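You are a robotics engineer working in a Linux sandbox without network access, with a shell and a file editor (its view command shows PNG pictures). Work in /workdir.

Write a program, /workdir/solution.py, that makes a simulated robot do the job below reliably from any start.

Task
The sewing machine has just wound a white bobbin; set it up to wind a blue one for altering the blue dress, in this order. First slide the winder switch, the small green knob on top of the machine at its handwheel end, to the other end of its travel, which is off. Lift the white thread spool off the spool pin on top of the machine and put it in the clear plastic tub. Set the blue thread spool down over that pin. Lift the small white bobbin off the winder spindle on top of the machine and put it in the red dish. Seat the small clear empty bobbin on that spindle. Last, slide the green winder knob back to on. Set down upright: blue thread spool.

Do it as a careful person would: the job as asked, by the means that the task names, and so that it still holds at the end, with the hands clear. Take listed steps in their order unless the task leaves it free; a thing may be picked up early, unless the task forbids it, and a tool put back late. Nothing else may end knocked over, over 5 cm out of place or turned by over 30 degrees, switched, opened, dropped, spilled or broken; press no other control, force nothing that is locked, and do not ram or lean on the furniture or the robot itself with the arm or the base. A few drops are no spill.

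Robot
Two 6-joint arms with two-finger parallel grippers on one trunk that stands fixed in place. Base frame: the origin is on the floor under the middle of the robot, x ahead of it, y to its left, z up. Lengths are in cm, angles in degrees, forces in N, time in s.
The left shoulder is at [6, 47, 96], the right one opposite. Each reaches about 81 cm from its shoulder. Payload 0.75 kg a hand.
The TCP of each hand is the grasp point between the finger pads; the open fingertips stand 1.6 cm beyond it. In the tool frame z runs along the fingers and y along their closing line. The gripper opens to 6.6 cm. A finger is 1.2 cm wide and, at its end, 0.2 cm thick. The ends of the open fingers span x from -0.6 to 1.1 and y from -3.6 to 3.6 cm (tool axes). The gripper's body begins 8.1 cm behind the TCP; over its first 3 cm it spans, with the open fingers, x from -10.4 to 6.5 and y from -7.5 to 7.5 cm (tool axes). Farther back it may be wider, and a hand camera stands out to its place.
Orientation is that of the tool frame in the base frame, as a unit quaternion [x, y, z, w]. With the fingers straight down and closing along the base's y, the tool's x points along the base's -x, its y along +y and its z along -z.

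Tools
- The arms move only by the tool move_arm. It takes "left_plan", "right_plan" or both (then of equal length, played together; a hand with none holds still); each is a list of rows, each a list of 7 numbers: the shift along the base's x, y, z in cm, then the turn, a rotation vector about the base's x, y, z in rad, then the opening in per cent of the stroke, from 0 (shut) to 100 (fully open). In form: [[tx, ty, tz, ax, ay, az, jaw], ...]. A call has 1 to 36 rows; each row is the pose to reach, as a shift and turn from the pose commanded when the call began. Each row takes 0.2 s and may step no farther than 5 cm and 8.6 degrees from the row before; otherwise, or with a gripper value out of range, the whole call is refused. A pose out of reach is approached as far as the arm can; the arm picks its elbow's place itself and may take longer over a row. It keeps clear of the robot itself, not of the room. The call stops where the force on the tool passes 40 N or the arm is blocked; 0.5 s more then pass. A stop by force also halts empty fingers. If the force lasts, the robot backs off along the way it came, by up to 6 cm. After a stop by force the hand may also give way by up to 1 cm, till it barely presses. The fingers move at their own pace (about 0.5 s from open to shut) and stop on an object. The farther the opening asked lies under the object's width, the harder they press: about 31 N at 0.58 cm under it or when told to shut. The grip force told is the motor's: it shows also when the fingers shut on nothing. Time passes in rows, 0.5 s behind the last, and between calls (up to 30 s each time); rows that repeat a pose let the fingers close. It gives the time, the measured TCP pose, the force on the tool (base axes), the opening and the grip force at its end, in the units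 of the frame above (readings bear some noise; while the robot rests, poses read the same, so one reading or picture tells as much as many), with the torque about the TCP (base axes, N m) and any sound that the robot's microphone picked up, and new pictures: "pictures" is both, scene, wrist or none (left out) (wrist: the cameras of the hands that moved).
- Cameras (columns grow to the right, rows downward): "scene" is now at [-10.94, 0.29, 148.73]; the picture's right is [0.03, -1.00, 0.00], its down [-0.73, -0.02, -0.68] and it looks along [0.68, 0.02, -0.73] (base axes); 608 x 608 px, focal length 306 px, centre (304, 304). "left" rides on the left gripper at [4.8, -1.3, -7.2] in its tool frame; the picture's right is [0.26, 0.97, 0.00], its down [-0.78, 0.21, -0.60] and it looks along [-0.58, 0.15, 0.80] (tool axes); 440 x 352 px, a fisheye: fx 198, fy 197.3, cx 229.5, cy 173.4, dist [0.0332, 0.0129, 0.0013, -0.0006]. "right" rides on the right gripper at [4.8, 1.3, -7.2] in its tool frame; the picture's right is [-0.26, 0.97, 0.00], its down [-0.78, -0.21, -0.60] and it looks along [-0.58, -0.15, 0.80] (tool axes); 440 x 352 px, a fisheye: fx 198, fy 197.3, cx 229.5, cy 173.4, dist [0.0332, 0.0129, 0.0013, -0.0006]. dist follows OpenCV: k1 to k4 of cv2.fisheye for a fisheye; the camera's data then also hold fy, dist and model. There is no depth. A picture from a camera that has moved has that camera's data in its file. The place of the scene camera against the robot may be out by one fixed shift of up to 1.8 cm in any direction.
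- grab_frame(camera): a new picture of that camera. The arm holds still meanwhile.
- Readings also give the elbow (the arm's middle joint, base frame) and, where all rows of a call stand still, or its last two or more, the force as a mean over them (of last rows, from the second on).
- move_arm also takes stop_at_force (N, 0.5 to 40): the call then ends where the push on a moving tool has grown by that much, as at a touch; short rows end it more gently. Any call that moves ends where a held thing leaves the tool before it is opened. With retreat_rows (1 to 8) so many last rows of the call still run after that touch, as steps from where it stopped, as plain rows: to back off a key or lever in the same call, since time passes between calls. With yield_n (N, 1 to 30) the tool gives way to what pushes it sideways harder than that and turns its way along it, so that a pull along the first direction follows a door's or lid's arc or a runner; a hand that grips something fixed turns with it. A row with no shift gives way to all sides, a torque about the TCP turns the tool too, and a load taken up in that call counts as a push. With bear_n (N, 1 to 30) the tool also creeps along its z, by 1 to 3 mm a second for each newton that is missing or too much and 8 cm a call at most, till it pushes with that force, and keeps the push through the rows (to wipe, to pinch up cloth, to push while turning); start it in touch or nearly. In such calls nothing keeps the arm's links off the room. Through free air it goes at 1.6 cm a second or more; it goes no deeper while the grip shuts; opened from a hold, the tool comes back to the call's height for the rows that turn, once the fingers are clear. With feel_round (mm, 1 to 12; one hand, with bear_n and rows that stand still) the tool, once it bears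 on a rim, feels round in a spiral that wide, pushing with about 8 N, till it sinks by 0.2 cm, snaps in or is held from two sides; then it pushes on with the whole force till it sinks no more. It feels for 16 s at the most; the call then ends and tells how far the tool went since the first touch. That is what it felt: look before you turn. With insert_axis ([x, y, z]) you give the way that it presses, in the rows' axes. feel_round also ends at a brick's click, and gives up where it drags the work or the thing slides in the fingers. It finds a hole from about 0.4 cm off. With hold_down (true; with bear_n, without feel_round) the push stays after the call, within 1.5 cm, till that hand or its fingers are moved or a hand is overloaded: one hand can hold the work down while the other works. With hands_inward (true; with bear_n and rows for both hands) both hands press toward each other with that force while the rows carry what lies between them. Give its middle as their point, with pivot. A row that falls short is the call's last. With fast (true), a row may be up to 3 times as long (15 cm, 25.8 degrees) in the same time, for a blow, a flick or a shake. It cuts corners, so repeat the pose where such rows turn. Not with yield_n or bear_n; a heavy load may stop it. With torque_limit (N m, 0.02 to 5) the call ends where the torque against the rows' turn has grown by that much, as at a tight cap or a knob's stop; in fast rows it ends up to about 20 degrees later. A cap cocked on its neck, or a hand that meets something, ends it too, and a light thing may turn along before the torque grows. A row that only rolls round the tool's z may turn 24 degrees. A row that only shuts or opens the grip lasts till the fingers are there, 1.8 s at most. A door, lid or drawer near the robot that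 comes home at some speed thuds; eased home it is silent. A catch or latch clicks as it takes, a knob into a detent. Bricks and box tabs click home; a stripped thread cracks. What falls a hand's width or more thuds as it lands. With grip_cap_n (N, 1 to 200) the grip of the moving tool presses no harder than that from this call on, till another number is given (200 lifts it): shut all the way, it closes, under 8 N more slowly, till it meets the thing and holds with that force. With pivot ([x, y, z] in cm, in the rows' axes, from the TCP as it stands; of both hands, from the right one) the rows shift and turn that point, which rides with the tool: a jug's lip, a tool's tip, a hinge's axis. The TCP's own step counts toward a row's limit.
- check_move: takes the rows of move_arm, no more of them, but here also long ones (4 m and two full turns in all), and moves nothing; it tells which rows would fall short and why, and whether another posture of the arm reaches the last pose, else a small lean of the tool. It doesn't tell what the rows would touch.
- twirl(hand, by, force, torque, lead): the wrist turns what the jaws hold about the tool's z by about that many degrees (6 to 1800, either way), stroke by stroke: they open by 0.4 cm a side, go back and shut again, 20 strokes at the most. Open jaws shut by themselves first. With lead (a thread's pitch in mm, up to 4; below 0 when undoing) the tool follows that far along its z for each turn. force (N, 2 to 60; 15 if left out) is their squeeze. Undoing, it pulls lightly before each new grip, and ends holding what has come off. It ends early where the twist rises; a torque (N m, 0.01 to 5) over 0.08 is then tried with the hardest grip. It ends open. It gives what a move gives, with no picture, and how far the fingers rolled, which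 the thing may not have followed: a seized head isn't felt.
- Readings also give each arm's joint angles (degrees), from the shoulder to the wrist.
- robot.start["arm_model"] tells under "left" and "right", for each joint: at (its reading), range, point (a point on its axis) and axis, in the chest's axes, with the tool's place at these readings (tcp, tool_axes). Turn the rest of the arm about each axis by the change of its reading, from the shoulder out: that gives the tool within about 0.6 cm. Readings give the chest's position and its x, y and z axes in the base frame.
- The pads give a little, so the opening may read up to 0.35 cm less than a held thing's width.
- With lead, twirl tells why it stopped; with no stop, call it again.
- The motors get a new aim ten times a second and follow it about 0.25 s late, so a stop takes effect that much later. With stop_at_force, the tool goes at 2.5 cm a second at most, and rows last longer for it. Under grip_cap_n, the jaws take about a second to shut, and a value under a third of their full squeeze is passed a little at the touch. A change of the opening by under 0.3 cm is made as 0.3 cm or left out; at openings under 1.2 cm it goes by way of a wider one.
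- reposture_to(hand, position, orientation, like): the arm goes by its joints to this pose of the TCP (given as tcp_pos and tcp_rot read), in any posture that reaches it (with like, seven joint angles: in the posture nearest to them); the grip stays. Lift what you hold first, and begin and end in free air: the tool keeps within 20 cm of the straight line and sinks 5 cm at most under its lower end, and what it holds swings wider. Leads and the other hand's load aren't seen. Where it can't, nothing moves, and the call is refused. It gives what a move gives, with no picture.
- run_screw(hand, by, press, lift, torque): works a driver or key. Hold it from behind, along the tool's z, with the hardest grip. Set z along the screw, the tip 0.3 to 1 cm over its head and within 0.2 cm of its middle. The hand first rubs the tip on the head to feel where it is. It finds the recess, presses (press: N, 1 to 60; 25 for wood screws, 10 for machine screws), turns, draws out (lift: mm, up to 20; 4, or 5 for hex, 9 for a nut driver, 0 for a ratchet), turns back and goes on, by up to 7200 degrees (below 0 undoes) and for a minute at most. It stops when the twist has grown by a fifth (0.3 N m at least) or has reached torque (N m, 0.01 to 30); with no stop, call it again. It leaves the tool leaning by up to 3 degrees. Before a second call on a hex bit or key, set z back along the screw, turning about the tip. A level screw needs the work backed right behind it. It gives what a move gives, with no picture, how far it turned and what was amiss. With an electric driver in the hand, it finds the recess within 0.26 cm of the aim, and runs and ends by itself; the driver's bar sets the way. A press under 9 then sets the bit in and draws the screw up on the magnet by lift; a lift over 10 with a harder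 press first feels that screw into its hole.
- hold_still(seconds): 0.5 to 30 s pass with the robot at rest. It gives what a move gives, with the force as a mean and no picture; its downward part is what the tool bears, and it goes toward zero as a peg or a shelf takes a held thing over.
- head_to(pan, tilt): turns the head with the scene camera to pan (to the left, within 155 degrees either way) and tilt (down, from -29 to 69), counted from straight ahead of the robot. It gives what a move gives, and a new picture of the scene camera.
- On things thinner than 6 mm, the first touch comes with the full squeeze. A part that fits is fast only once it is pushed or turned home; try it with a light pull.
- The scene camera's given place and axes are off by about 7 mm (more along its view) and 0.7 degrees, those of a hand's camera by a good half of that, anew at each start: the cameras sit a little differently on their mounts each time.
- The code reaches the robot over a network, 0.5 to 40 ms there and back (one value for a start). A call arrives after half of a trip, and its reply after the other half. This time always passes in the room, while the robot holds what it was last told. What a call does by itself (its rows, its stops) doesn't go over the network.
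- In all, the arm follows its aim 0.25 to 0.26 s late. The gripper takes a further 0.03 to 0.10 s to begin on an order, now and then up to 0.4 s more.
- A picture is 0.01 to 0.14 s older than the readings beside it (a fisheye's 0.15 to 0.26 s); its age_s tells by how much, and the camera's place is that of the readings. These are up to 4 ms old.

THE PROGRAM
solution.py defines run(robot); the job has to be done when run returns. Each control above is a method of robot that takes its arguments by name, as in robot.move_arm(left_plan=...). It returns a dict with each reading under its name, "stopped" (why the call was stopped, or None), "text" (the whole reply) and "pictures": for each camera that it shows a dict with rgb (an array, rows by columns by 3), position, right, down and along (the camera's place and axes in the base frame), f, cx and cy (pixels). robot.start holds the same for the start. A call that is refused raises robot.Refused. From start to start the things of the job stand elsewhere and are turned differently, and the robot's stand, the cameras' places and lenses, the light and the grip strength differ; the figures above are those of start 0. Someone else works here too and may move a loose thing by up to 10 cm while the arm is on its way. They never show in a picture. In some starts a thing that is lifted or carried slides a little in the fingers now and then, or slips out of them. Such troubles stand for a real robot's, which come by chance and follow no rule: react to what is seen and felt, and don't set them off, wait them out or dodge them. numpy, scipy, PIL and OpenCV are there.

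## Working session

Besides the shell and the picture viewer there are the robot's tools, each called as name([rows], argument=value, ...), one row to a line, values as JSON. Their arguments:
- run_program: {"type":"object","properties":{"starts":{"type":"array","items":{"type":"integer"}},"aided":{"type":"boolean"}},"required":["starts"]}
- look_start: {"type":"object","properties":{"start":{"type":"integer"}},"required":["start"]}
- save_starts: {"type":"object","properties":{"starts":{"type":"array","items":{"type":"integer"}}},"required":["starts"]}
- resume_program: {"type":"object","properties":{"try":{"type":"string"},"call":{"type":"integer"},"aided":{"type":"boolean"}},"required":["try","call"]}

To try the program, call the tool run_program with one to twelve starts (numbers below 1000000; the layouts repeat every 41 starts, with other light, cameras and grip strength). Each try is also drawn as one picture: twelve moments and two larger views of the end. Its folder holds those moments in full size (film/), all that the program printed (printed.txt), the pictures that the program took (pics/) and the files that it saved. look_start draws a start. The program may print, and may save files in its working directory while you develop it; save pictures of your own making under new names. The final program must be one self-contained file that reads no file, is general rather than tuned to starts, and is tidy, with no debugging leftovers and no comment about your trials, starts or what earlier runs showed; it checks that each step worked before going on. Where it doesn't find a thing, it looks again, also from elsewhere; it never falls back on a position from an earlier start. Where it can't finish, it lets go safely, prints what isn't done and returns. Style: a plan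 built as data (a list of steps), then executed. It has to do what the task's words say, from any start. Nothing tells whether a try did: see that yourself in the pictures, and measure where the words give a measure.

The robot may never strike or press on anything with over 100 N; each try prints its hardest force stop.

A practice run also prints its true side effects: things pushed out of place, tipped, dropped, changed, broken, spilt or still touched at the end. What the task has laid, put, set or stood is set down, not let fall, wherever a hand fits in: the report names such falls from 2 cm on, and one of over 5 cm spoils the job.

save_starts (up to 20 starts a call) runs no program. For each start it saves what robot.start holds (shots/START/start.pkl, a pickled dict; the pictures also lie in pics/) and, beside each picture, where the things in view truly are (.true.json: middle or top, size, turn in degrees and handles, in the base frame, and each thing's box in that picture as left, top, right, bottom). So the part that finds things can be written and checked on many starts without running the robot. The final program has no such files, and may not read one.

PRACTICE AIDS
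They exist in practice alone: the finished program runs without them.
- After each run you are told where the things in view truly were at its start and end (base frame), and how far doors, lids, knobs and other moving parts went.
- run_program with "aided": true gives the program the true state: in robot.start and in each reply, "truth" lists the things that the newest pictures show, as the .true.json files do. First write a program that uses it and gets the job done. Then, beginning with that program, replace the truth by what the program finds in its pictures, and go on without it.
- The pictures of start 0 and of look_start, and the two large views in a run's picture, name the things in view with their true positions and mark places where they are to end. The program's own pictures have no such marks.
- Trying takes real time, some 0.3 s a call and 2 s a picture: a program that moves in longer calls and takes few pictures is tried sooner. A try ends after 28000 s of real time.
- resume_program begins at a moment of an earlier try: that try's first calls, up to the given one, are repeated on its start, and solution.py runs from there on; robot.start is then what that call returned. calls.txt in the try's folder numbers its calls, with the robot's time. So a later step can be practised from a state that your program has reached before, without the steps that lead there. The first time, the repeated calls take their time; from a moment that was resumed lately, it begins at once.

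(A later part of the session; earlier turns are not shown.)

```bash
cd /workdir; cat dev/src/a_geometry.py dev/src/b_models.py
```

```text
"""Sets the sewing machine up to wind a blue bobbin.

Things are found by fitting their outlines to the pictures.  All places are kept in the
machine's frame: the origin is on the table under the winder spindle, x points to the
machine's back, y to its needle end and z up.  Lengths are in cm; poses are 4x4 matrices.
"""
from collections import namedtuple
from contextlib import suppress
from copy import copy
from functools import lru_cache, partial
from itertools import product

import cv2
import numpy as np
from numpy.linalg import inv, norm
from scipy.ndimage import gaussian_filter1d
from scipy.spatial import ConvexHull
from scipy.spatial.transform import Rotation

DEG = np.pi / 180
UP = np.array([0.0, 0.0, 1.0])


class Trouble(Exception):
    """A step did not work out; it may be tried again."""


class Dropped(Trouble):
    """A held thing has left the fingers."""


class Lost(Trouble):
    """A thing was sought from all sides in vain."""


# ---------------------------------------------------------------- geometry

def about_y(angle):
    c, s = np.cos(angle), np.sin(angle)
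    return np.array([[c, 0, s], [0, 1, 0], [-s, 0, c]])


def about_z(angle):
    c, s = np.cos(angle), np.sin(angle)
    return np.array([[c, -s, 0], [s, c, 0], [0, 0, 1]])


def pose(place=(0, 0, 0), turn=np.eye(3)):
    out = np.eye(4)
    out[:3, :3], out[:3, 3] = turn, place
    return out


def carried(frame, points):
    return np.asarray(points) @ frame[:3, :3].T + frame[:3, 3]


def rotvec(turn):
    return Rotation.from_matrix(turn[:3, :3]).as_rotvec()


def screw(twist):
    """The pose (or poses) that a twist of turn and shift leads to."""
    twist = np.asarray(twist, float)
    spin, shift = twist[..., :3], twist[..., 3:]
    angle = norm(spin, axis=-1, keepdims=True) + 1e-6
    side = np.cross(spin, shift)
    out = np.zeros(twist.shape[:-1] + (4, 4))
    out[..., :3, :3] = Rotation.from_rotvec(spin).as_matrix()
    out[..., :3, 3] = (shift + side * 2 * (np.sin(angle / 2) / angle) ** 2
                       + np.cross(spin, side) * (angle - np.sin(angle)) / angle ** 3)
    out[..., 3, 3] = 1
    return out


def unscrew(frame):
    spin, place = rotvec(frame), frame[:3, 3]
    side = np.cross(spin, place)
    return np.r_[spin, place - side / 2 + np.cross(spin, side) / (12 - spin @ spin / 5)]


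def doubt(turn, shift, about=(0, 0, 0)):
    """Covariance of a twist from its spreads in degrees and cm, each one number or three."""
    lever = np.eye(6)
    lever[3:, :3] = np.cross(np.eye(3), about)
    return lever @ np.diag(np.r_[np.ones(3) * turn * DEG, np.ones(3) * shift] ** 2 + 1e-10) @ lever.T


def raised(frame, height):
    return pose(UP * height) @ frame


def backed(tool, distance):
    """A tool pose drawn back along the fingers and a little upward."""
    return pose(distance * (0.3 * UP - 0.85 * tool[:3, 2])) @ tool


def pointing(heading, tilt):
    """Tool axes with the fingers tilted from straight down toward a heading (degrees)."""
    return about_z(heading * DEG) @ about_y((180 - tilt) * DEG)


# ---------------------------------------------------------------- shapes

class Part:
    """A convex piece of one colour.  The colour None marks a piece that only hides others."""

    def __init__(self, colour, points):
        self.colour, self.points = colour, np.asarray(points, float)
        hull = ConvexHull(self.points)
        planes = hull.equations
        face, corner = np.nonzero(hull.neighbors > np.arange(len(planes))[:, None])
        other = hull.neighbors[face, corner]
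        sharp = (planes[face, :3] * planes[other, :3]).sum(1) < 1 - 1e-7
        face, corner, other = face[sharp], corner[sharp], other[sharp]
        self.ends = hull.simplices[face, (corner + 1) % 3], hull.simplices[face, (corner + 2) % 3]
        self.sides = planes[face], planes[other]
        self.planes = planes[np.unique(planes.round(5), axis=0, return_index=True)[1]]
        self.middle = self.points.mean(0)
        self.size = norm(self.points - self.middle, axis=1).max()

    def depth(self, eye, rays):
        """How far each ray goes before it meets the piece."""
        out = np.full(len(rays), np.inf)
        away = self.middle - eye
        near = away @ away - (rays @ away) ** 2 < self.size ** 2
        slope = rays[near] @ self.planes[:, :3].T + 1e-12
        reach = -(self.planes @ np.r_[eye, 1]) / slope
        enter = np.where(slope < 0, reach, -np.inf).max(1)
        leave = np.where(slope > 0, reach, np.inf).min(1)
        out[near] = np.where((0 < enter) & (enter < leave), enter, np.inf)
        return out

    def outline(self, eye, spacing):
        """Points of the silhouette, `spacing` rad apart, and their outward normals."""
        rim = (self.sides[0] @ np.r_[eye, 1] > 0) != (self.sides[1] @ np.r_[eye, 1] > 0)
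        if not rim.any():
            return np.zeros((0, 3)), np.zeros((0, 3))
        a, b = (self.points[end[rim]] - eye for end in self.ends)
        normal = np.cross(a, b)
        span = np.arctan2(norm(normal, axis=1), (a * b).sum(1)) + 1e-12
        normal *= (-np.sign(normal @ (self.middle - eye)) / (norm(normal, axis=1) + 1e-12))[:, None]
        run = np.r_[0, np.cumsum(span)]
        count = max(int(run[-1] / spacing), 12)
        at = (np.arange(count) + 0.5) * run[-1] / count
        edge = np.searchsorted(run, at) - 1
        share = ((at - run[edge]) / span[edge])[:, None]
        weight_a = (1 - share) * norm(b[edge], axis=1, keepdims=True)
        weight_b = share * norm(a[edge], axis=1, keepdims=True)
        return eye + (a[edge] * weight_a + b[edge] * weight_b) / (weight_a + weight_b), normal[edge]


def block(x, y, z, rounding=0.02):
    arc = np.linspace(0, np.pi / 2, 5)
    corner = np.array([[np.cos(a) * np.cos(b), np.sin(a) * np.cos(b), np.sin(b)]
                       for a in arc for b in arc[:-1]] + [UP])
    limits = np.array([x, y, z], float)
    half = np.ptp(limits, axis=1) / 2
    rounding = np.minimum(rounding, half - 1e-3)
    signs = np.array(list(product((-1, 1), repeat=3)))
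    return (limits.mean(1) + signs[:, None] * (half - rounding + rounding * corner)).reshape(-1, 3)


def drum(centre, axis, *rings, sides=32):
    """A body of revolution about one of the axes, from rings of (level, radius)."""
    angle = np.arange(sides) * 2 * np.pi / sides
    points = np.vstack([np.c_[np.full(sides, level), radius * np.cos(angle), radius * np.sin(angle)]
                        for level, radius in rings])
    return np.roll(points, axis, axis=1) + centre


def rod(colour, radius, low, high, at=(0, 0)):
    return Part(colour, drum((*at[:2], 0), 2, (low, radius), (high, radius)))


MACHINE_TOP = 28.14
Peg = namedtuple('Peg', 'seat tip')
PIN = Peg(np.array([2.0, 8.5, 28.3]), 33.5)
SPINDLE = Peg(np.array([0.0, 0.0, 28.4]), 30.1)
SWITCH = {'on': np.array([0.0, -2.72, 28.18]), 'off': np.array([-1.4, -2.72, 28.18])}

MACHINE = [
    Part('cream', block((-7.89, 8.79), (-6.04, 36.19), (0, 5.5), 1.12)),
    Part('cream', block((-7.93, 8.57), (-6, 36), (5.3, 7.33))),
    Part('cream', block((-6.21, 7.05), (-6.04, 6.35), (5, 26.93), 1.39)),
    Part('cream', block((-4.97, 5.78), (-5.5, 26.48), (19.13, MACHINE_TOP), 1.71)),
    Part('green', block((-4.44, 5.3), (18.45, 26.62), (14.13, 22), 1.13)),
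    Part('green', block((-4.5, 5.35), (25, 27.28), (13.93, 27.59), 1.42)),
    Part('green', block((-6.24, -6.2), (-4.76, 5.21), (8.9, 25.37), 0.05)),
    Part('green', block((-7.2, -5.12), (7.08, 9.68), (20.38, 21.18), 0.3)),
    Part('green', drum((0.5, 0, 22.8), 1, (-8.41, 3.26), (-8.3, 3.5), (-8.06, 3.61),
                       (-7.81, 3.61), (-7.57, 3.5), (-7.46, 3.26))),
    Part('red', block((-3.92, -1.95), (-7.14, -6.12), (9.59, 10.97), 0.27)),
    *(Part('cream', drum((0, 0.2, z), 0, (-7.23, 2.04), (-6.5, 2.04))) for z in (14.5, 22.1)),
    *(Part(None, drum((0, 0.2, z), 0, (-8.2, 1.8), (-7.2, 1.8))) for z in (14.5, 22.1)),
    rod('red', 1.87, 28.12, 28.25, PIN.seat),
    rod('metal', 0.25, 28.25, 33.42, PIN.seat),
    rod(None, 1.05, MACHINE_TOP, 28.4, SPINDLE.seat),
    rod('metal', 0.25, 28.4, 29.95, SPINDLE.seat),
]
HOUSING = MACHINE[:10]
KNOB = [Part('green', block((-0.8, 0.8), (-0.59, 0.59), (0, 1.35), 0.23))]
TUB = [Part('pale', np.vstack([block((-6.48, 6.48), (-4.48, 4.48), (4.9, 5), (1.1, 1.1, 0.02)),
                               block((-6, 6), (-4, 4), (0, 0.1), (1.1, 1.1, 0.02))]))]
DISH = [Part('red', drum((0, 0, 0), 2, (0, 3.32), (0.6, 3.6), (1.3, 3.88), (2, 4.01), (2.6, 4.01), (3, 3.78))
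             * (1.248, 1, 1))]


def capped(radius, height, bore):
    """The top face of a spool or bobbin, with its hole."""
    return [rod('lit', radius, height - 0.005, height), rod('dark', bore, height, height + 0.005)]


WHITE_SPOOL = [rod('pale', 1.38, 0, 4.195), *capped(1.45, 4.2, 0.37)]
BLUE_SPOOL = [rod('pale', 1.44, 0, 0.3), rod('blue', 1.397, 0.3, 3.9), rod('pale', 1.44, 3.9, 4.195),
              *capped(1.44, 4.2, 0.37)]
WHITE_BOBBIN = [rod('pale', 1.025, 0, 1.165), *capped(1.025, 1.17, 0.29)]
CLEAR_BOBBIN = [rod('pale', 1.018, 0, 0.07), rod('pale', 0.45, 0.07, 1.07), rod('pale', 1.018, 1.07, 1.138),
                *capped(1.018, 1.143, 0.285)]

FINGER = np.array([(0.71, 0.02, 1.68), (-0.26, 0.02, 1.67), (0.71, 0.25, 1.68), (-0.26, 0.25, 1.67),
                   (1.72, 0.58, -3.7), (1.72, 2.45, -3.4), (-2.73, 0.69, -5.21), (-2.73, 2.5, -5.21),
                   (1.5, 0.75, -5.5), (1.5, 2.5, -5.5)])
KNUCKLE = drum((1.63, 0, -4.9), 1, (0.75, 0.98), (2.67, 0.98), sides=16)
FINGER_ROOT = np.array(list(product((-1.99, 1.77), (0.78, 2.73), (-5.4, -7.5))))


@lru_cache(maxsize=None)
def fingers(width):
    """Both fingers in the tool frame at an opening."""
    return [Part('dark', (points + (0, width / 2, 0)) * (1, side, 1))
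            for side in (-1, 1) for points in (FINGER, KNUCKLE, FINGER_ROOT)]
```

```bash
cd /workdir; cat dev/src/c_vision.py; cat dev/src/e_room.py
```

```text
# ---------------------------------------------------------------- pictures

# How a colour stands out from its neighbours in (brightness, greenness, blueness); the first that applies counts.
CUES = {'blue': (0, 0, 1), 'green': (0, 1, 0), 'red': (0, -0.7, 0), 'dark': (-1, 0, 0),
        'metal': (-1.3, 0, 0), 'cream': (1, 0, 0)}

Outline = namedtuple('Outline', 'points normals cues owners')
Fit = namedtuple('Fit', 'pose cov share count')


def cue(inside, outside):
    """The change to expect across a border; zero stands for any change at all."""
    for colour, mix in CUES.items():
        if colour in (inside, outside):
            return np.array(mix) * (1 if colour == inside else -1)
    return np.array({('lit', 'pale'): (1, 0, 0), ('pale', 'lit'): (-1, 0, 0)}.get((inside, outside), (0, 0, 0)))


def contrast(change, cues):
    return np.where(cues.any(-1), (change * cues).sum(-1), norm(change, axis=-1))


def sample(image, pixels):
    pixels = pixels.astype(np.float32)
    return cv2.remap(image, pixels[..., 0], pixels[..., 1], cv2.INTER_LINEAR, borderMode=cv2.BORDER_REPLICATE)


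class View:
    """One picture.  Poses given to it and by it are in the camera's frame."""

    def __init__(self, picture):
        self.lens = picture
        self.camera = pose(picture['position'], np.c_[picture['right'], picture['down'], picture['along']])
        self.fisheye = picture.get('model') == 'fisheye'
        self.pixel = 1 / picture['f']
        self.rgb = picture['rgb'].astype(np.float32)
        red, green, blue = np.moveaxis(np.log(cv2.GaussianBlur(self.rgb, (0, 0), 0.7) + 12), 2, 0)
        self.tones = np.dstack([red + green / 1.5, (green - red) / 0.22, (blue - red) / 0.4])
        self.blurred = {}
        self.clear = np.zeros(red.shape, np.uint8)
        self.clear[2:-2, 2:-2] = 1
        if self.fisheye:
            rows, columns = np.indices(red.shape)
            self.clear[np.hypot(columns - picture['cx'], rows - picture['cy']) > 222] = 0
            self.clear[318:] = 0

    def project(self, points):
        lens, x, y, z = self.lens, points[..., 0], points[..., 1], points[..., 2]
        if self.fisheye:
            off = np.hypot(x, y) + 1e-9
            angle = np.arctan2(off, z)
            scale = angle * np.polyval(np.r_[lens['dist'][::-1], 1], angle * angle) / off
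        else:
            scale = 1 / np.maximum(z, 1e-3)
        return np.stack([lens['cx'] + lens['f'] * scale * x,
                         lens['cy'] + lens.get('fy', lens['f']) * scale * y], -1)

    def shows(self, pixels):
        index = np.clip(pixels + 0.5, 0, np.array(self.clear.shape[::-1]) - 1).astype(int)
        return self.clear[index[..., 1], index[..., 0]] > 0

    def cover(self, parts, frame, margin):
        """Leaves out the pixels of these parts, and `margin` more around them."""
        mask = np.zeros_like(self.clear)
        for part in parts:
            points, _ = part.outline(inv(frame)[:3, 3], 3 * self.pixel)
            if len(points):
                pixels = np.clip(self.project(carried(frame, points)), -2000, 2000)
                pixels = pixels[np.argsort(np.arctan2(*(pixels - pixels.mean(0)).T))]
                cv2.fillPoly(mask, [pixels.round().astype(np.int32)], 1)
        disc = cv2.getStructuringElement(cv2.MORPH_ELLIPSE, (2 * margin + 1,) * 2)
        self.clear = self.clear & (1 - cv2.dilate(mask, disc))

    def outline(self, parts, frame, backdrop, spacing, others=()):
        """The borders between colours that these parts show; `others` are (parts, frame) that may hide them."""
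        eye = inv(frame)[:3, 3]
        drawn = [(*part.outline(eye, spacing * self.pixel * (0.5 if part.size < 2.7 else 1)), index)
                 for index, part in enumerate(parts) if part.colour]
        points, normals = (np.vstack([piece[k] for piece in drawn]) for k in (0, 1))
        owners = np.concatenate([np.full(len(piece[0]), piece[2]) for piece in drawn])
        sight = (points - eye) / norm(points - eye, axis=1, keepdims=True)

        colours = np.array([part.colour or '' for part in parts] + [''] * sum(len(hiding) for hiding, _ in others))

        def met(offset):
            """The part and the colour seen so many pixels outside each point; '' where something hides it."""
            rays = sight + normals * offset * self.pixel
            rays /= norm(rays, axis=1, keepdims=True)
            depths = [part.depth(eye, rays) for part in parts]
            for hiding, where in others:
                into = inv(where) @ frame
                depths += [part.depth(carried(into, eye), rays @ into[:3, :3].T) for part in hiding]
            first, depth = np.argmin(depths, 0), np.min(depths, 0)
            colour = np.where((colours[first] == '') & (depth > norm(points - eye, axis=1)), 'other', colours[first])
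            return first, np.where(np.isinf(depth), backdrop, colour)

        own = colours[owners]
        inside, beside, beyond = met(-1.2)[1], met(0.1)[1], met(1.5)[1]
        keep = (met(-0.1)[0] == owners) & (inside == own) & (beside == beyond) & (beside != own) & (beside != '')
        keep &= (own != 'lit') | ~np.isin(beside, ('other', 'cream'))
        cues = np.array([cue(a, b) for a, b in zip(own[keep], beside[keep])]).reshape(-1, 3)
        return Outline(points[keep], normals[keep], cues, owners[keep])

    def trace(self, outline, frame):
        """The outline's pixels, and the picture's unit vectors across it."""
        points, normals = carried(frame, outline.points), outline.normals @ frame[:3, :3].T
        pixels = self.project(points)
        along = self.project(points + 1e-3 * np.cross(normals, points)) - pixels
        across = along[:, ::-1] * (-1, 1) / norm(along, axis=1, keepdims=True)
        outward = self.project(points + 1e-2 * normals) - pixels
        return pixels, across * np.sign((across * outward).sum(1))[:, None]

    def slopes(self, outline, frame, pixels, across):
        """How far each point moves across the outline for each part of a twist."""
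        moved = [self.project(carried(frame @ screw(1e-4 * unit), outline.points)) for unit in np.eye(6)]
        return ((np.array(moved) - pixels) * across).sum(2).T / 1e-4

    def marks(self, outline, frames, across, blur):
        """For each pose and point, how well the picture bears the outline out (NaN where it can't be seen)."""
        if blur not in self.blurred:
            self.blurred[blur] = cv2.GaussianBlur(self.tones, (0, 0), 0.5 * blur)
        pixels = self.project(outline.points @ np.swapaxes(frames[:, :3, :3], 1, 2) + frames[:, None, :3, 3])
        inner, outer = pixels - across * blur, pixels + across * blur
        change = sample(self.blurred[blur], inner) - sample(self.blurred[blur], outer)
        seen = self.shows(inner) & self.shows(outer)
        return np.where(seen, np.clip(contrast(change, outline.cues), -0.5, 1), np.nan)

    def edges(self, pixels, across, cues, reach):
        """For each point, the offset of the best edge within reach and its strength (0 for none)."""
        steps = np.arange(-reach - 3, reach + 3.1, 0.5)
        line = pixels[:, None] + across[:, None] * steps[:, None]
        along = (across[:, ::-1] * (-1, 1))[:, None]
        tones, rgb = (sum(sample(image, line + k * along) for k in (-1, 0, 1)) / 3 for image in (self.tones, self.rgb))
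        at = np.arange(6, len(steps) - 6)
        step = contrast(tones[:, at - 3] - tones[:, at + 3], cues[:, None])
        hue = rgb[:, at + 4] - rgb[:, at - 4]
        hue /= norm(hue, axis=2, keepdims=True) + 1e-6
        gradient = gaussian_filter1d(rgb, 1.2, axis=1, order=1)
        before, here, after = ((gradient[:, at + k] * hue).sum(2) for k in (-1, 0, 1))
        seen = self.shows(line)
        peak = (here >= before) & (here > after) & (here > 0) & (step > 0.2) & seen[:, at - 4] & seen[:, at + 4]
        strength = np.where(peak, np.minimum(step, 1), 0)
        best = (strength * np.exp(-(steps[at] / reach) ** 2)).argmax(1)
        pick = np.arange(len(pixels)), best
        nudge = 0.25 * (before - after)[pick] / np.minimum((before - 2 * here + after)[pick], -1e-6)
        return steps[at][best] + np.clip(nudge, -0.3, 0.3), strength[pick]

    def seek(self, outline, frame, cov):
        """The twist, within the doubt `cov`, that lays the outline best on the picture; coarse to fine."""
        pixels, across = self.trace(outline, frame)
        root = np.linalg.cholesky(cov)
        seen = self.shows(pixels)
        if seen.sum() < 5:
            return np.zeros(6)
        spread = np.sqrt(((self.slopes(outline, frame, pixels, across)[seen] @ root) ** 2).sum(1).mean())
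        dice, kept, scale = np.random.default_rng(0), np.zeros((1, 6)), 1.3
        while spread * scale > 1.5:
            count = int(np.clip(150 * spread * scale, 500, 4000))
            tries = np.vstack([kept, kept[np.arange(count) % len(kept)] + scale * dice.normal(size=(count, 6))])
            blur = int(np.clip(spread * scale / 3, 2, 6))
            marks = self.marks(outline, frame @ screw(tries @ root.T), across, blur)
            score = np.nan_to_num(marks, nan=0.15).mean(1) - 0.002 * (tries ** 2).sum(1)
            kept, scale = tries[np.argsort(-score)[:10]], scale * 0.45
        return root @ kept[0]

    def fit(self, parts, guess, cov, backdrop='any', others=()):
        """The pose near `guess` at which the parts' outline lies on the picture's edges."""
        frame = guess @ screw(self.seek(self.outline(parts, guess, backdrop, 6, others), guess, cov))
        stiffness = inv(cov)
        for reach in (5, 3, 2, 2):
            outline = self.outline(parts, frame, backdrop, 3, others)
            pixels, across = self.trace(outline, frame)
            seen = self.shows(pixels - 2 * across) & self.shows(pixels + 2 * across)
            if seen.sum() < 8:
                return Fit(guess, cov, 0.0, 0)
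            slopes = self.slopes(outline, frame, pixels, across)[seen]
            offset, strength = self.edges(pixels[seen], across[seen], outline.cues[seen], reach)
            strayed, twist = unscrew(inv(guess) @ frame), np.zeros(6)
            for width in np.maximum(reach * 0.6 ** np.arange(1, 8), 0.6):
                weight = strength / (1 + ((offset - slopes @ twist) / width) ** 2) ** 2
                known = stiffness + slopes.T @ (slopes * weight[:, None])
                twist = np.linalg.solve(known, slopes.T @ (weight * offset) - stiffness @ strayed)
            frame = guess @ screw(strayed + twist)
        agreed = (np.abs(offset - slopes @ twist) < 1.2) & (strength > 0)
        return Fit(frame, inv(known), agreed.mean(), len(agreed))

    def scan(self, parts, ground, area, yaws, step, blur, backdrop, stance=np.eye(4)):
        """The likeliest poses on the plane z = 0 of `ground`, within an area of (x limits, y limits)."""
        cell = np.arange(-7.5, 8) * step
        shifts = np.array([pose((x, y, 0)) for x, y in product(cell, cell)])
        found = []
        for x, y in product(*(np.arange(low + 8 * step, high + 8 * step, 16 * step) for low, high in area)):
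            if np.ptp(area, axis=1).min() <= 0 or not self.shows(self.project(carried(ground, shifts[::17, :3, 3] + (x, y, 0)))).any():
                continue
            for yaw in yaws:
                spot = pose((x, y, 0), about_z(yaw * DEG)) @ stance
                outline = self.outline(parts, ground @ spot, backdrop, 3 * blur)
                if len(outline.points) < 8:
                    continue
                marks = self.marks(outline, ground @ shifts @ spot, self.trace(outline, ground @ spot)[1], blur)
                marks = np.nan_to_num(marks, nan=0.1)
                weight = np.bincount(outline.owners)[outline.owners] ** -0.5
                score = marks @ weight / weight.sum()
                found.append((score.max(), shifts[score.argmax()] @ spot))
        return [frame for _, frame in sorted(found, key=lambda entry: -entry[0])]


# ---------------------------------------------------------------- the room

# `pad` is the point between the fingers (tool frame) that goes to the thing's axis at `grip` above its foot.
# `tilts` are the angles between the fingers and that axis; beyond `steepest` the camera can't tell how it is held.
Kind = namedtuple('Kind', 'radius height pad grip opening tilts steepest peg')
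SPOOL = Kind(1.43, 4.2, np.array([0.25, 0, 0.9]), 3.0, 4.4, range(30, 86, 5), 60, PIN)
BOBBIN = Kind(1.025, 1.15, np.array([0.5, 0, 1.55]), 0.35, 3.6, range(20, 66, 5), 35, SPINDLE)
KNOB_KIND = Kind(0.8, 1.35, np.array([0.4, 0, 1.4]), 0.55, 3.4, range(15, 56, 5), 55, None)

# A level place where things may be: its height, its x and y limits, and how it looks behind them.
Surface = namedtuple('Surface', 'level area backdrop')
TABLE = Surface(0.0, ((-18, 18), (-46, 92)), 'dark')
BED = Surface(7.33, ((-8, 8), (7, 36)), 'cream')
TOP = Surface(MACHINE_TOP, ((-4.5, 5.5), (-5, 27)), 'cream')

TABLE_HEIGHT = 76.0
RIGHT_OF_MACHINE, LEFT_OF_MACHINE = np.array([-3.0, -19, 0]), np.array([-6.0, 62, 0])


class Thing:
    """A loose thing.  Its pose is that of its foot: in the tool frame while held, and None while not known.

    `hint` is where a search for it begins.  A vessel has no kind, but the height of its `floor`.
    """

    def __init__(self, name, parts, kind=None, peg=None, hint=None, floor=None):
        self.name, self.parts, self.kind, self.peg, self.hint, self.floor = name, parts, kind, peg, hint, floor
        self.pose = pose(peg.seat) if peg else None
        self.hull = np.vstack([part.points[::4] for part in parts])

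    @property
    def upright(self):
        return self.pose[2, 2] > 0.7

    @property
    def on_machine(self):
        return self.pose[2, 3] > BED.level - 2

    def lose(self):
        self.hint, self.pose, self.peg = self.pose[:3, 3], None, None

    def shape(self, upright, peg=None):
        """The parts to look for when it stands, lies or sits on a peg."""
        if upright and not peg:
            return self.parts
        *body, top, hole = self.parts
        if peg:
            return [*body, top, rod('metal', 0.26, top.middle[2], peg.tip - peg.seat[2] - 0.12)]
        return [*body, hole, Part('dark', hole.points - hole.middle - 0.003 * UP)]

    def holds(self, place):
        """Whether a place is well inside this vessel."""
        x, y, z = carried(inv(self.pose), place)
        rim = self.hull[:, 2].max()
        return z < rim + 1.5 and (self.parts[0].planes @ (x, y, rim - 1, 1)).max() < -0.9


class Boxes:
    """Obstacles, each as (pose, low corner, high corner, whether things are stood on it, margin in passing)."""

    def __init__(self, entries):
        frames, lows, highs, bearing, self.margins = (np.array(column) for column in zip(*entries))
        self.into, self.middles, self.halves = inv(frames), (lows + highs) / 2, (highs - lows) / 2
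        self.bearing = np.nonzero(bearing)[0]

    def gaps(self, points):
        local = points @ np.swapaxes(self.into[:, :3, :3], 1, 2) + (self.into[:, :3, 3] - self.middles)[:, None]
        out = np.abs(local) - self.halves[:, None]
        return (norm(np.maximum(out, 0), axis=2) + np.minimum(out.max(2), 0)).T


class Room:
    """What is known of the machine, the things and the arms."""

    def __init__(self, robot):
        self.robot, self.arms = robot, {}
        self.stand = self.machine_in_scene = self.switch = None
        self.things = {thing.name: thing for thing in (
            Thing('tub', TUB, hint=LEFT_OF_MACHINE, floor=0.4),
            Thing('dish', DISH, hint=RIGHT_OF_MACHINE, floor=2.35),
            Thing('white spool', WHITE_SPOOL, SPOOL, PIN),
            Thing('blue spool', BLUE_SPOOL, SPOOL, hint=RIGHT_OF_MACHINE),
            Thing('white bobbin', WHITE_BOBBIN, BOBBIN, SPINDLE),
            Thing('clear bobbin', CLEAR_BOBBIN, BOBBIN, hint=RIGHT_OF_MACHINE))}

    def holder(self, thing):
        return next((arm for arm in self.arms.values() if arm.load is thing), None)

    def placed(self):
        """The things whose place is known and that no hand holds."""
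        return [thing for thing in self.things.values() if thing.pose is not None and not self.holder(thing)]

    def surfaces(self):
        floors = [Surface(vessel.floor, np.add.outer(vessel.pose[:2, 3], (-6, 6)), vessel.parts[0].colour)
                  for vessel in self.placed() if vessel.floor]
        return [*floors, TABLE, BED, TOP]

    def surface_under(self, place):
        vessel = next((thing for thing in self.placed() if thing.floor and thing.holds(place)), None)
        if vessel:
            return Surface(vessel.floor, None, vessel.parts[0].colour)
        for surface in (TOP, BED):
            low, high = np.transpose(surface.area)
            if place[2] > surface.level - 1 and ((low < place[:2]) & (place[:2] < high)).all():
                return surface
        return TABLE

    def landmarks(self):
        if self.switch:
            return MACHINE + [Part('green', KNOB[0].points + SWITCH[self.switch])]
        return MACHINE + [Part(None, np.vstack([KNOB[0].points + end for end in SWITCH.values()]))]

    def boxes(self, things=(), spots=()):
        """The obstacles, without these things and without what stands on the machine at these spots."""
        here, base = np.eye(4), inv(pose(self.stand[:3], about_z(self.stand[3])))
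        table, wall = ((-18, -47, -5), (60, 130, 0)), ((-100, -70, -80), (100, -49, 100))
        trunk = (-40, -57, 0), (14, 57, 91.5)
        entries = [(here, *table, True, 8), (here, *wall, False, 3.5), (base, *trunk, False, 3.5)]
        for part in self.landmarks():
            low, high = part.points.min(0), part.points.max(0)
            if low[2] < 28 or all(norm(part.middle[:2] - spot[:2]) > 0.8 for spot in spots):
                bearing = any(abs(high[2] - surface.level) < 0.6 for surface in (TOP, BED))
                entries.append((here, low, high, bearing, 3.5))
        for thing in self.placed():
            low, high = thing.hull.min(0), thing.hull.max(0)
            if thing.name == 'tub':
                for axis, side in product((0, 1), (-1, 1)):
                    wall = np.array([low, high])
                    wall[:, axis] = np.sort(side * (high[axis] - np.array([0, 0.3])))
                    entries.append((thing.pose, *wall, False, 3.5))
            elif thing not in things:
                entries.append((thing.pose, low, high - UP * (0.5 if thing.floor else 0), bool(thing.floor), 3.5))
        return Boxes(entries)
```

```bash
cd /workdir; cat dev/src/d_arm.py
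```

```text
# ---------------------------------------------------------------- arms

UPPER_ARM, FOREARM, HAND, STROKE, REACH = np.array([5.955, 0, 30]), 30.0, 19.974, 6.6, 81
SHOULDERS = {'left': (6, 47, 96), 'right': (6, -47, 96)}
EASY_JOINTS = np.array([(-150, 150), (-85, 68), (25, 170), (-165, 165), (12, 122), (-168, 168)]) * DEG
EASY_MARGINS = np.array([10, 10, 28, 20, 18, 15]) * DEG
LINK_WEIGHTS = np.array([7.8, 7.8, 8.8])


def chain(joints):
    """From the shoulder: the tool pose, the elbow, the wrist, and gravity's torque on each joint (N m)."""
    waist = about_z(joints[0])
    upper = waist @ about_y(joints[1])
    fore = upper @ about_y(joints[2])
    rolled = fore @ about_z(joints[3])
    tool = rolled @ about_y(joints[4]) @ about_z(joints[5])
    elbow = upper @ UPPER_ARM
    wrist = elbow + FOREARM * fore[:, 2]
    centres = np.array([elbow / 2, (elbow + wrist) / 2, wrist + tool @ (-1.5, 0, 8)])
    axes = np.array([UP, waist[:, 1], waist[:, 1], fore[:, 2], rolled[:, 1], tool[:, 2]])
    shoulder, forearm, hand = (LINK_WEIGHTS[k:] @ (centres[k:] - joint) for k, joint in enumerate((0, elbow, wrist)))
    moments = np.array([shoulder, shoulder, forearm, hand, hand, hand]) / 100
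    torques = axes[:, 1] * moments[:, 0] - axes[:, 0] * moments[:, 1]
    return pose(wrist + HAND * tool[:, 2], tool), elbow, wrist, torques


def unchain(tool):
    """The joint angles for a tool pose seen from the shoulder; out of reach, those of the stretched arm."""
    wrist = tool[:3, 3] - HAND * tool[:3, 2]
    upper, crook = norm(UPPER_ARM), np.arctan2(UPPER_ARM[0], UPPER_ARM[2])
    bend = np.arccos(np.clip((wrist @ wrist - upper ** 2 - FOREARM ** 2) / (2 * upper * FOREARM), -1, 1))
    waist = np.arctan2(wrist[1], wrist[0])
    shoulder = (np.arctan2(norm(wrist[:2]), wrist[2]) - crook
                - np.arctan2(FOREARM * np.sin(bend), upper + FOREARM * np.cos(bend)))
    rest = (about_z(waist) @ about_y(shoulder + bend + crook)).T @ tool[:3, :3]
    return np.array([waist, shoulder, bend + crook, np.arctan2(rest[1, 2], rest[0, 2]),
                     np.arccos(np.clip(rest[2, 2], -1, 1)), np.arctan2(rest[2, 1], -rest[2, 0])])


@lru_cache(maxsize=None)
def hand_points(width):
    """Points on the hand's surface in the tool frame."""
    tips = FINGER[[0, 1, 2, 3, 2, 3]]
    roots = FINGER[[4, 6, 5, 7, 9, 7]]
    finger = np.vstack([tips + (roots - tips) * share for share in np.linspace(0, 1, 7)] + [KNUCKLE[::3]])
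    body = [*product((-3.2, 0, 3.2), np.linspace(-7.5, 7.5, 9), (-7.3, -11.5)),
            *product((4.2, 6.5), (-2.4, 0, 2.4), (-6.6, -8.8, -11)),
            *product((-10.6, -8, -5.5), (-2.4, 0, 2.4), (-8.1, -13))]
    return np.vstack([(finger + (0, width / 2, 0)) * (1, side, 1) for side in (-1, 1)] + [body])


def find_path(start, goal, clear):
    """Stops on a way between two postures that is clear all along, found by growing a tree from each."""
    def open_between(a, b):
        return all(clear(joints) for joints in np.linspace(a, b, 3 + int(np.abs(b - a).max() / (2 * DEG)))[1:])

    def nearest(tree, joints):
        return min(tree, key=lambda branch: norm(branch[-1] - joints))

    if open_between(start, goal):
        return [goal]
    trees, dice = ([[start]], [[goal]]), np.random.default_rng(0)
    for turn in range(500):
        spread = np.array([10, 20, 25, 20, 20, 20]) * DEG
        aim = np.clip(start + (goal - start) * dice.random() + spread * dice.normal(size=6), *EASY_JOINTS.T)
        branch = nearest(trees[turn % 2], aim)
        tip = branch[-1] + (aim - branch[-1]) * min(1, dice.uniform(5, 30) * DEG / norm(aim - branch[-1]))
        if not open_between(branch[-1], tip):
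            continue
        trees[turn % 2].append(branch + [tip])
        other = nearest(trees[1 - turn % 2], tip)
        if open_between(tip, other[-1]):
            path = (branch + [tip] + other[::-1])[::-1 if turn % 2 else 1]
            stops = [0]
            while stops[-1] < len(path) - 1:
                onward = range(len(path) - 1, stops[-1] + 1, -1)
                stops.append(next((k for k in onward if open_between(path[stops[-1]], path[k])), stops[-1] + 1))
            return [path[k] for k in stops[1:]]
    return None


class Lag:
    """Learns how far the joints come to rest from their command, by their load and the way they last moved.

    The state has four gains a joint, then a twist for what is not known of the commanded pose itself.
    """

    def __init__(self):
        gains = [(0, 0, -0.15, 0), (0, 0.1, -0.4, -0.09), (0, 0.2, -0.3, -0.05),
                 (0, -1.7, -0.2, 0), (0, -0.9, -0.2, 0), (0, 0, -0.2, 0)]
        spreads = [(0.05, 0, 0.08, 0), (0.2, 0.04, 0.2, 0.04), (0.2, 0.06, 0.12, 0.03),
                   (0.2, 0.6, 0.08, 0.05), (0.2, 0.4, 0.08, 0.05), (0.2, 0.4, 0.08, 0)]
        self.state = np.r_[np.ravel(gains) * DEG, np.zeros(6)]
        self.cov = np.diag(np.r_[np.ravel(spreads) * DEG, np.zeros(6)] ** 2)
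        self.forget(0.2, 0.15)

    def forget(self, turn, shift):
        self.state[24:] = self.cov[24:] = self.cov[:, 24:] = 0
        self.cov[24:, 24:] = doubt(turn, shift)

    @staticmethod
    def terms(joints, ways):
        tool, _, _, torques = chain(joints)
        moves = [chain(joints + 1e-5 * unit)[0] for unit in np.eye(6)]
        jacobian = np.array([np.r_[rotvec(moved @ inv(tool)), moved[:3, 3] - tool[:3, 3]] for moved in moves]).T / 1e-5
        own = np.c_[np.ones(6), torques, ways, ways * np.abs(torques)]
        return np.c_[(np.eye(6)[:, :, None] * own).reshape(6, 24), np.linalg.pinv(jacobian, 1e-3)]

    def expected(self, joints, ways):
        return self.terms(joints, ways) @ self.state

    def learn(self, joints, ways, lags, travel):
        self.cov[:24, :24] += np.diag(np.tile([1, 0, 0.3, 0], 6)) * DEG ** 2 * (0.0005 + 0.01 * min(norm(travel), 1))
        self.cov[24:, 24:] += doubt(0.01, 0.005)
        terms = self.terms(joints, ways)[ways != 0]
        noise = terms[:, 24:] @ doubt(0.13, 0.045) @ terms[:, 24:].T + np.eye(len(terms)) * (0.06 * DEG) ** 2
        gain = self.cov @ terms.T @ inv(terms @ self.cov @ terms.T + noise)
        self.state = self.state + gain @ (lags[ways != 0] - terms @ self.state)
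        self.cov = self.cov - gain @ terms @ self.cov


class Arm:
    """One arm.  It learns from its camera where its hand truly is, and moves that hand in the machine's frame."""

    # The state: joint offsets, joint give per N m, the machine's x, y, z and yaw, and a leftover twist of the tool.
    OFFSETS, GIVE, STAND, LEFTOVER = slice(0, 6), slice(6, 12), slice(12, 16), slice(16, 22)

    def __init__(self, room, side):
        self.room, self.side = room, side
        self.shoulder = pose(SHOULDERS[side])
        self.state = np.r_[np.zeros(12), room.stand, np.zeros(6)]
        self.cov = np.diag(np.r_[DEG * np.array([0.8, 0.8, 0.8, 3.5, 2, 2, 0, 0.08, 0.12, 0.5, 0.5, 0]),
                                 1.5, 1.5, 0.7, 0.8 * DEG, np.zeros(6)] ** 2)
        self.drift = doubt(0.2, 0.08)
        self.cov[self.LEFTOVER, self.LEFTOVER] = self.drift
        self.lag = Lag()
        self.load = self.mount = self.view = None
        self.read(room.robot.start)
        self.command, self.opening, self.home = self.reading, STROKE, self.joints
        self.last_look, self.awake = self.joints, False

    # -- where the hand is

    def read(self, reply):
        self.reading = pose(reply[self.side + '_tcp_pos'], Rotation.from_quat(reply[self.side + '_tcp_rot']).as_matrix())
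        self.joints = unchain(inv(self.shoulder) @ self.reading)
        self.width = reply[self.side + '_width']

    def base(self, state):
        """The shoulder's pose in the machine's frame."""
        return inv(pose(state[self.STAND][:3], about_z(state[self.STAND][3]))) @ self.shoulder

    def distance(self, place):
        """How far a place is from the shoulder, seen from above."""
        return norm(self.base(self.state)[:2, 3] - place[:2])

    def tool_at(self, joints, state):
        true_joints = joints + state[self.OFFSETS] + state[self.GIVE] * chain(joints)[3]
        return self.base(state) @ chain(true_joints)[0] @ screw(state[self.LEFTOVER])

    @property
    def tool(self):
        return self.tool_at(self.joints, self.state)

    def joints_for(self, tool):
        joints = unchain(inv(self.base(self.state)) @ tool @ screw(-self.state[self.LEFTOVER]))
        joints -= self.state[self.OFFSETS]
        return joints - self.state[self.GIVE] * chain(joints)[3]

    def ground(self, state):
        """The machine's pose in the camera's frame."""
        return inv(self.tool_at(self.joints, state) @ self.mount)

    def look(self):
        """Takes a picture, and brings the hand's place and that of its load up to date."""
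        picture = self.room.robot.grab_frame(camera=self.side)['pictures'][self.side]
        view = self.view = View(picture)
        if not self.awake:
            self.find_mount(view)
        view.cover(fingers(round(self.width, 1)), inv(self.mount), 4)
        if self.load:
            self.find_load(view)
            view.cover(self.load.parts, inv(self.mount) @ self.load.pose, 2)
        return self.find_self(view)

    def find_mount(self, view):
        fit = view.fit(fingers(round(self.width, 2)), inv(view.camera) @ self.reading, doubt(0.4, 0.4))
        if fit.share < 0.6:
            raise Trouble(f'the {self.side} camera does not show its fingers clearly')
        self.mount = inv(fit.pose)

    def find_load(self, view):
        thing, guess = self.load, inv(self.mount) @ self.load.pose
        grip = carried(inv(thing.pose), thing.kind.pad)
        fits = []
        for turn, shift in ((3, 0.15), (10, 0.5), (25, 0.9)):
            fits.append(view.fit(thing.parts, guess, doubt((1, turn, 0), (shift, 0.05, shift), grip)))
            if fits[-1].share > 0.75:
                break
        fit = max(fits, key=lambda fit: fit.share - 0.08 * norm(unscrew(inv(guess) @ fit.pose)))
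        if fit.share > 0.45:
            thing.pose = self.mount @ fit.pose

    def find_self(self, view):
        kept = np.exp(-norm(self.joints - self.last_look) / 0.8)
        self.last_look = self.joints
        fade = np.ones(len(self.state))
        fade[self.LEFTOVER] = kept
        self.state, self.cov = self.state * fade, self.cov * np.outer(fade, fade)
        self.cov[self.LEFTOVER, self.LEFTOVER] += self.drift * (1.05 - kept ** 2)
        guess = self.ground(self.state)
        slopes = np.array([unscrew(inv(guess) @ self.ground(self.state + 1e-4 * unit)) / 1e-4
                           for unit in np.eye(len(self.state))]).T
        others = [(thing.parts, guess @ thing.pose) for thing in self.room.placed() if thing.on_machine]
        cov = self.cov.copy()
        for needed in (0.5, 0.6):
            prior = slopes @ cov @ slopes.T
            fit = view.fit(self.room.landmarks(), guess, prior, others=others)
            if fit.count < 40:
                return False
            if fit.share > needed:
                break
            cov[self.LEFTOVER, self.LEFTOVER] += 20 * self.drift
        else:
            return False
        gain = cov @ slopes.T @ inv(prior)
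        for _ in range(3):
            self.state = self.state + gain @ unscrew(inv(self.ground(self.state)) @ fit.pose)
        self.cov = cov + gain @ (fit.cov - prior) @ gain.T
        return True

    # -- what it can do

    def gaps(self, joints, width, boxes):
        """The gap between the arm, with its load, and each of the boxes."""
        tool, elbow, wrist, _ = chain(joints + self.state[self.OFFSETS])
        points = hand_points(round(width, 1))
        low = points[:, 2] > -0.7
        if self.load:
            held = carried(self.load.pose, self.load.hull)
            points, low = np.vstack([points, held]), np.r_[low, np.ones(len(held), bool)]
        links = np.vstack([np.linspace(elbow, wrist, 7), np.linspace(wrist, carried(tool, (0, 0, -13)), 3)])
        gaps = boxes.gaps(carried(self.base(self.state), np.vstack([carried(tool, points), links])))
        gaps[-len(links):] -= 4
        gaps[np.ix_(np.nonzero(low)[0], boxes.bearing)] += 1.5
        return gaps.min(0)

    def ease(self, tools, width, boxes):
        """How well the arm can take all these poses: 1 is with ease, below 0 not at all."""
        postures = np.array([self.joints_for(tool) for tool in tools])
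        ease = (np.minimum(postures - EASY_JOINTS[:, 0], EASY_JOINTS[:, 1] - postures) / EASY_MARGINS).min()
        if ease < 0 or np.abs(np.diff(postures, axis=0)).max(initial=0) > 60 * DEG:
            return min(ease, -0.01)
        return min(ease, 1, *((self.gaps(joints, width, boxes).min() - 0.3) / 1.2 for joints in postures))

    def route(self, goal):
        """Postures that lead to the goal.  The farther the hand is from both ends, the wider it keeps of things."""
        width, boxes = max(self.width, self.opening), self.room.boxes()
        ends = [(chain(joints)[0][:3, 3], self.gaps(joints, width, boxes)) for joints in (self.joints, goal)]

        def clear(joints, care):
            place = chain(joints)[0][:3, 3]
            wanted = [gaps - 0.3 + 0.25 * care * norm(place - end) for end, gaps in ends]
            return (self.gaps(joints, width, boxes) > np.min([care * boxes.margins, *wanted], 0)).all()

        for care in (1, 0.6, 0.3):
            stops = find_path(self.joints, goal, partial(clear, care=care))
            if stops:
                return stops
        raise Trouble(f'the {self.side} arm finds no clear way')

    # -- moving

    def send(self, commands, **options):
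        """Plays commanded poses as rows."""
        for first in range(0, len(commands), 36):
            batch = commands[first:first + 36]
            rows = [[*map(float, command[:3, 3] - self.command[:3, 3]),
                     *map(float, rotvec(command @ inv(self.command))), 100 * self.opening / STROKE] for command in batch]
            reply = self.room.robot.move_arm(**{self.side + '_plan': rows}, pictures='none', **options)
            self.read(reply)
            self.command = batch[-1]
            if reply['stopped']:
                self.command = self.reading
                self.lag.forget(1, 1)
            if self.load and self.width < 2 * self.load.kind.radius - 0.7:
                thing, self.load = self.load, None
                thing.pose = self.tool @ thing.pose
                thing.lose()
                raise Dropped(f'the {thing.name} left the fingers')
            if reply['stopped']:
                raise Trouble(f"the {self.side} arm stopped: {reply['stopped']}")

    def follow(self, track, free=True):
        """Leads the joints along a track with their lag made up for, then leaves them held by friction alone."""
        start = anchor = self.joints
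        ways, aims = np.zeros(6), []
        for joints in track:
            turned = np.abs(joints - anchor) > 0.04 * DEG
            ways, anchor = np.where(turned, np.sign(joints - anchor), ways), np.where(turned, joints, anchor)
            aims.append(joints - self.lag.expected(joints, ways))
        commands = [self.command]
        for aim in aims + [aims[-1]] + [track[-1] - self.lag.expected(track[-1], np.zeros(6))] * 2:
            last, command = commands[-1], self.shoulder @ chain(aim)[0]
            step = unscrew(inv(last) @ command)
            count = int(max(norm(step[3:]) / 4.5, norm(step[:3]) / (8 * DEG))) + 1
            commands += [last @ screw(step * k / count) for k in range(1, count)] + [command]
        self.send(commands[1:])
        if free:
            self.lag.learn(self.joints, ways, self.joints - aims[-1], track[-1] - start)

    @staticmethod
    def pacing(rows):
        """Shares of a move, row by row, that start and end softly."""
        share = np.linspace(0, 1, max(int(np.ceil(1.5 * rows)), 2) + 1)[1:]
        return share ** 2 * (3 - 2 * share)

    def travel(self, goal):
        """Goes to a posture by a clear way."""
        track, start = [], self.joints
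        for stop in self.route(goal):
            length = norm(chain(stop)[0][:3, 3] - chain(start)[0][:3, 3])
            rows = max(length / 3.5, np.abs(stop - start).max() / (7 * DEG))
            track += [start + (stop - start) * share for share in self.pacing(rows + 1)]
            start = stop
        self.follow(track)

    def slide(self, target, pace=1.2, free=True):
        """Moves the tool straight to a pose, at `pace` cm a row."""
        start = self.tool
        shift, spin = target[:3, 3] - start[:3, 3], rotvec(target @ inv(start))
        self.follow([self.joints_for(pose(start[:3, 3] + shift * share,
                                          Rotation.from_rotvec(spin * share).as_matrix() @ start[:3, :3]))
                     for share in self.pacing(max(norm(shift) / pace, norm(spin) / (4 * DEG)))], free)

    def settle(self, target, across=0.06, upward=0.1):
        """Moves to a pose, and corrects until the tool is within these distances of it."""
        for _ in range(5):
            miss = self.tool[:3, 3] - target[:3, 3]
            if norm(miss[:2]) < across and abs(miss[2]) < upward and norm(rotvec(target @ inv(self.tool))) < DEG:
                break
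            self.slide(target)

    def grip(self, opening, rows=4, **options):
        self.opening = float(np.clip(opening, 0, STROKE))
        self.send([self.command] * rows, **options)
```

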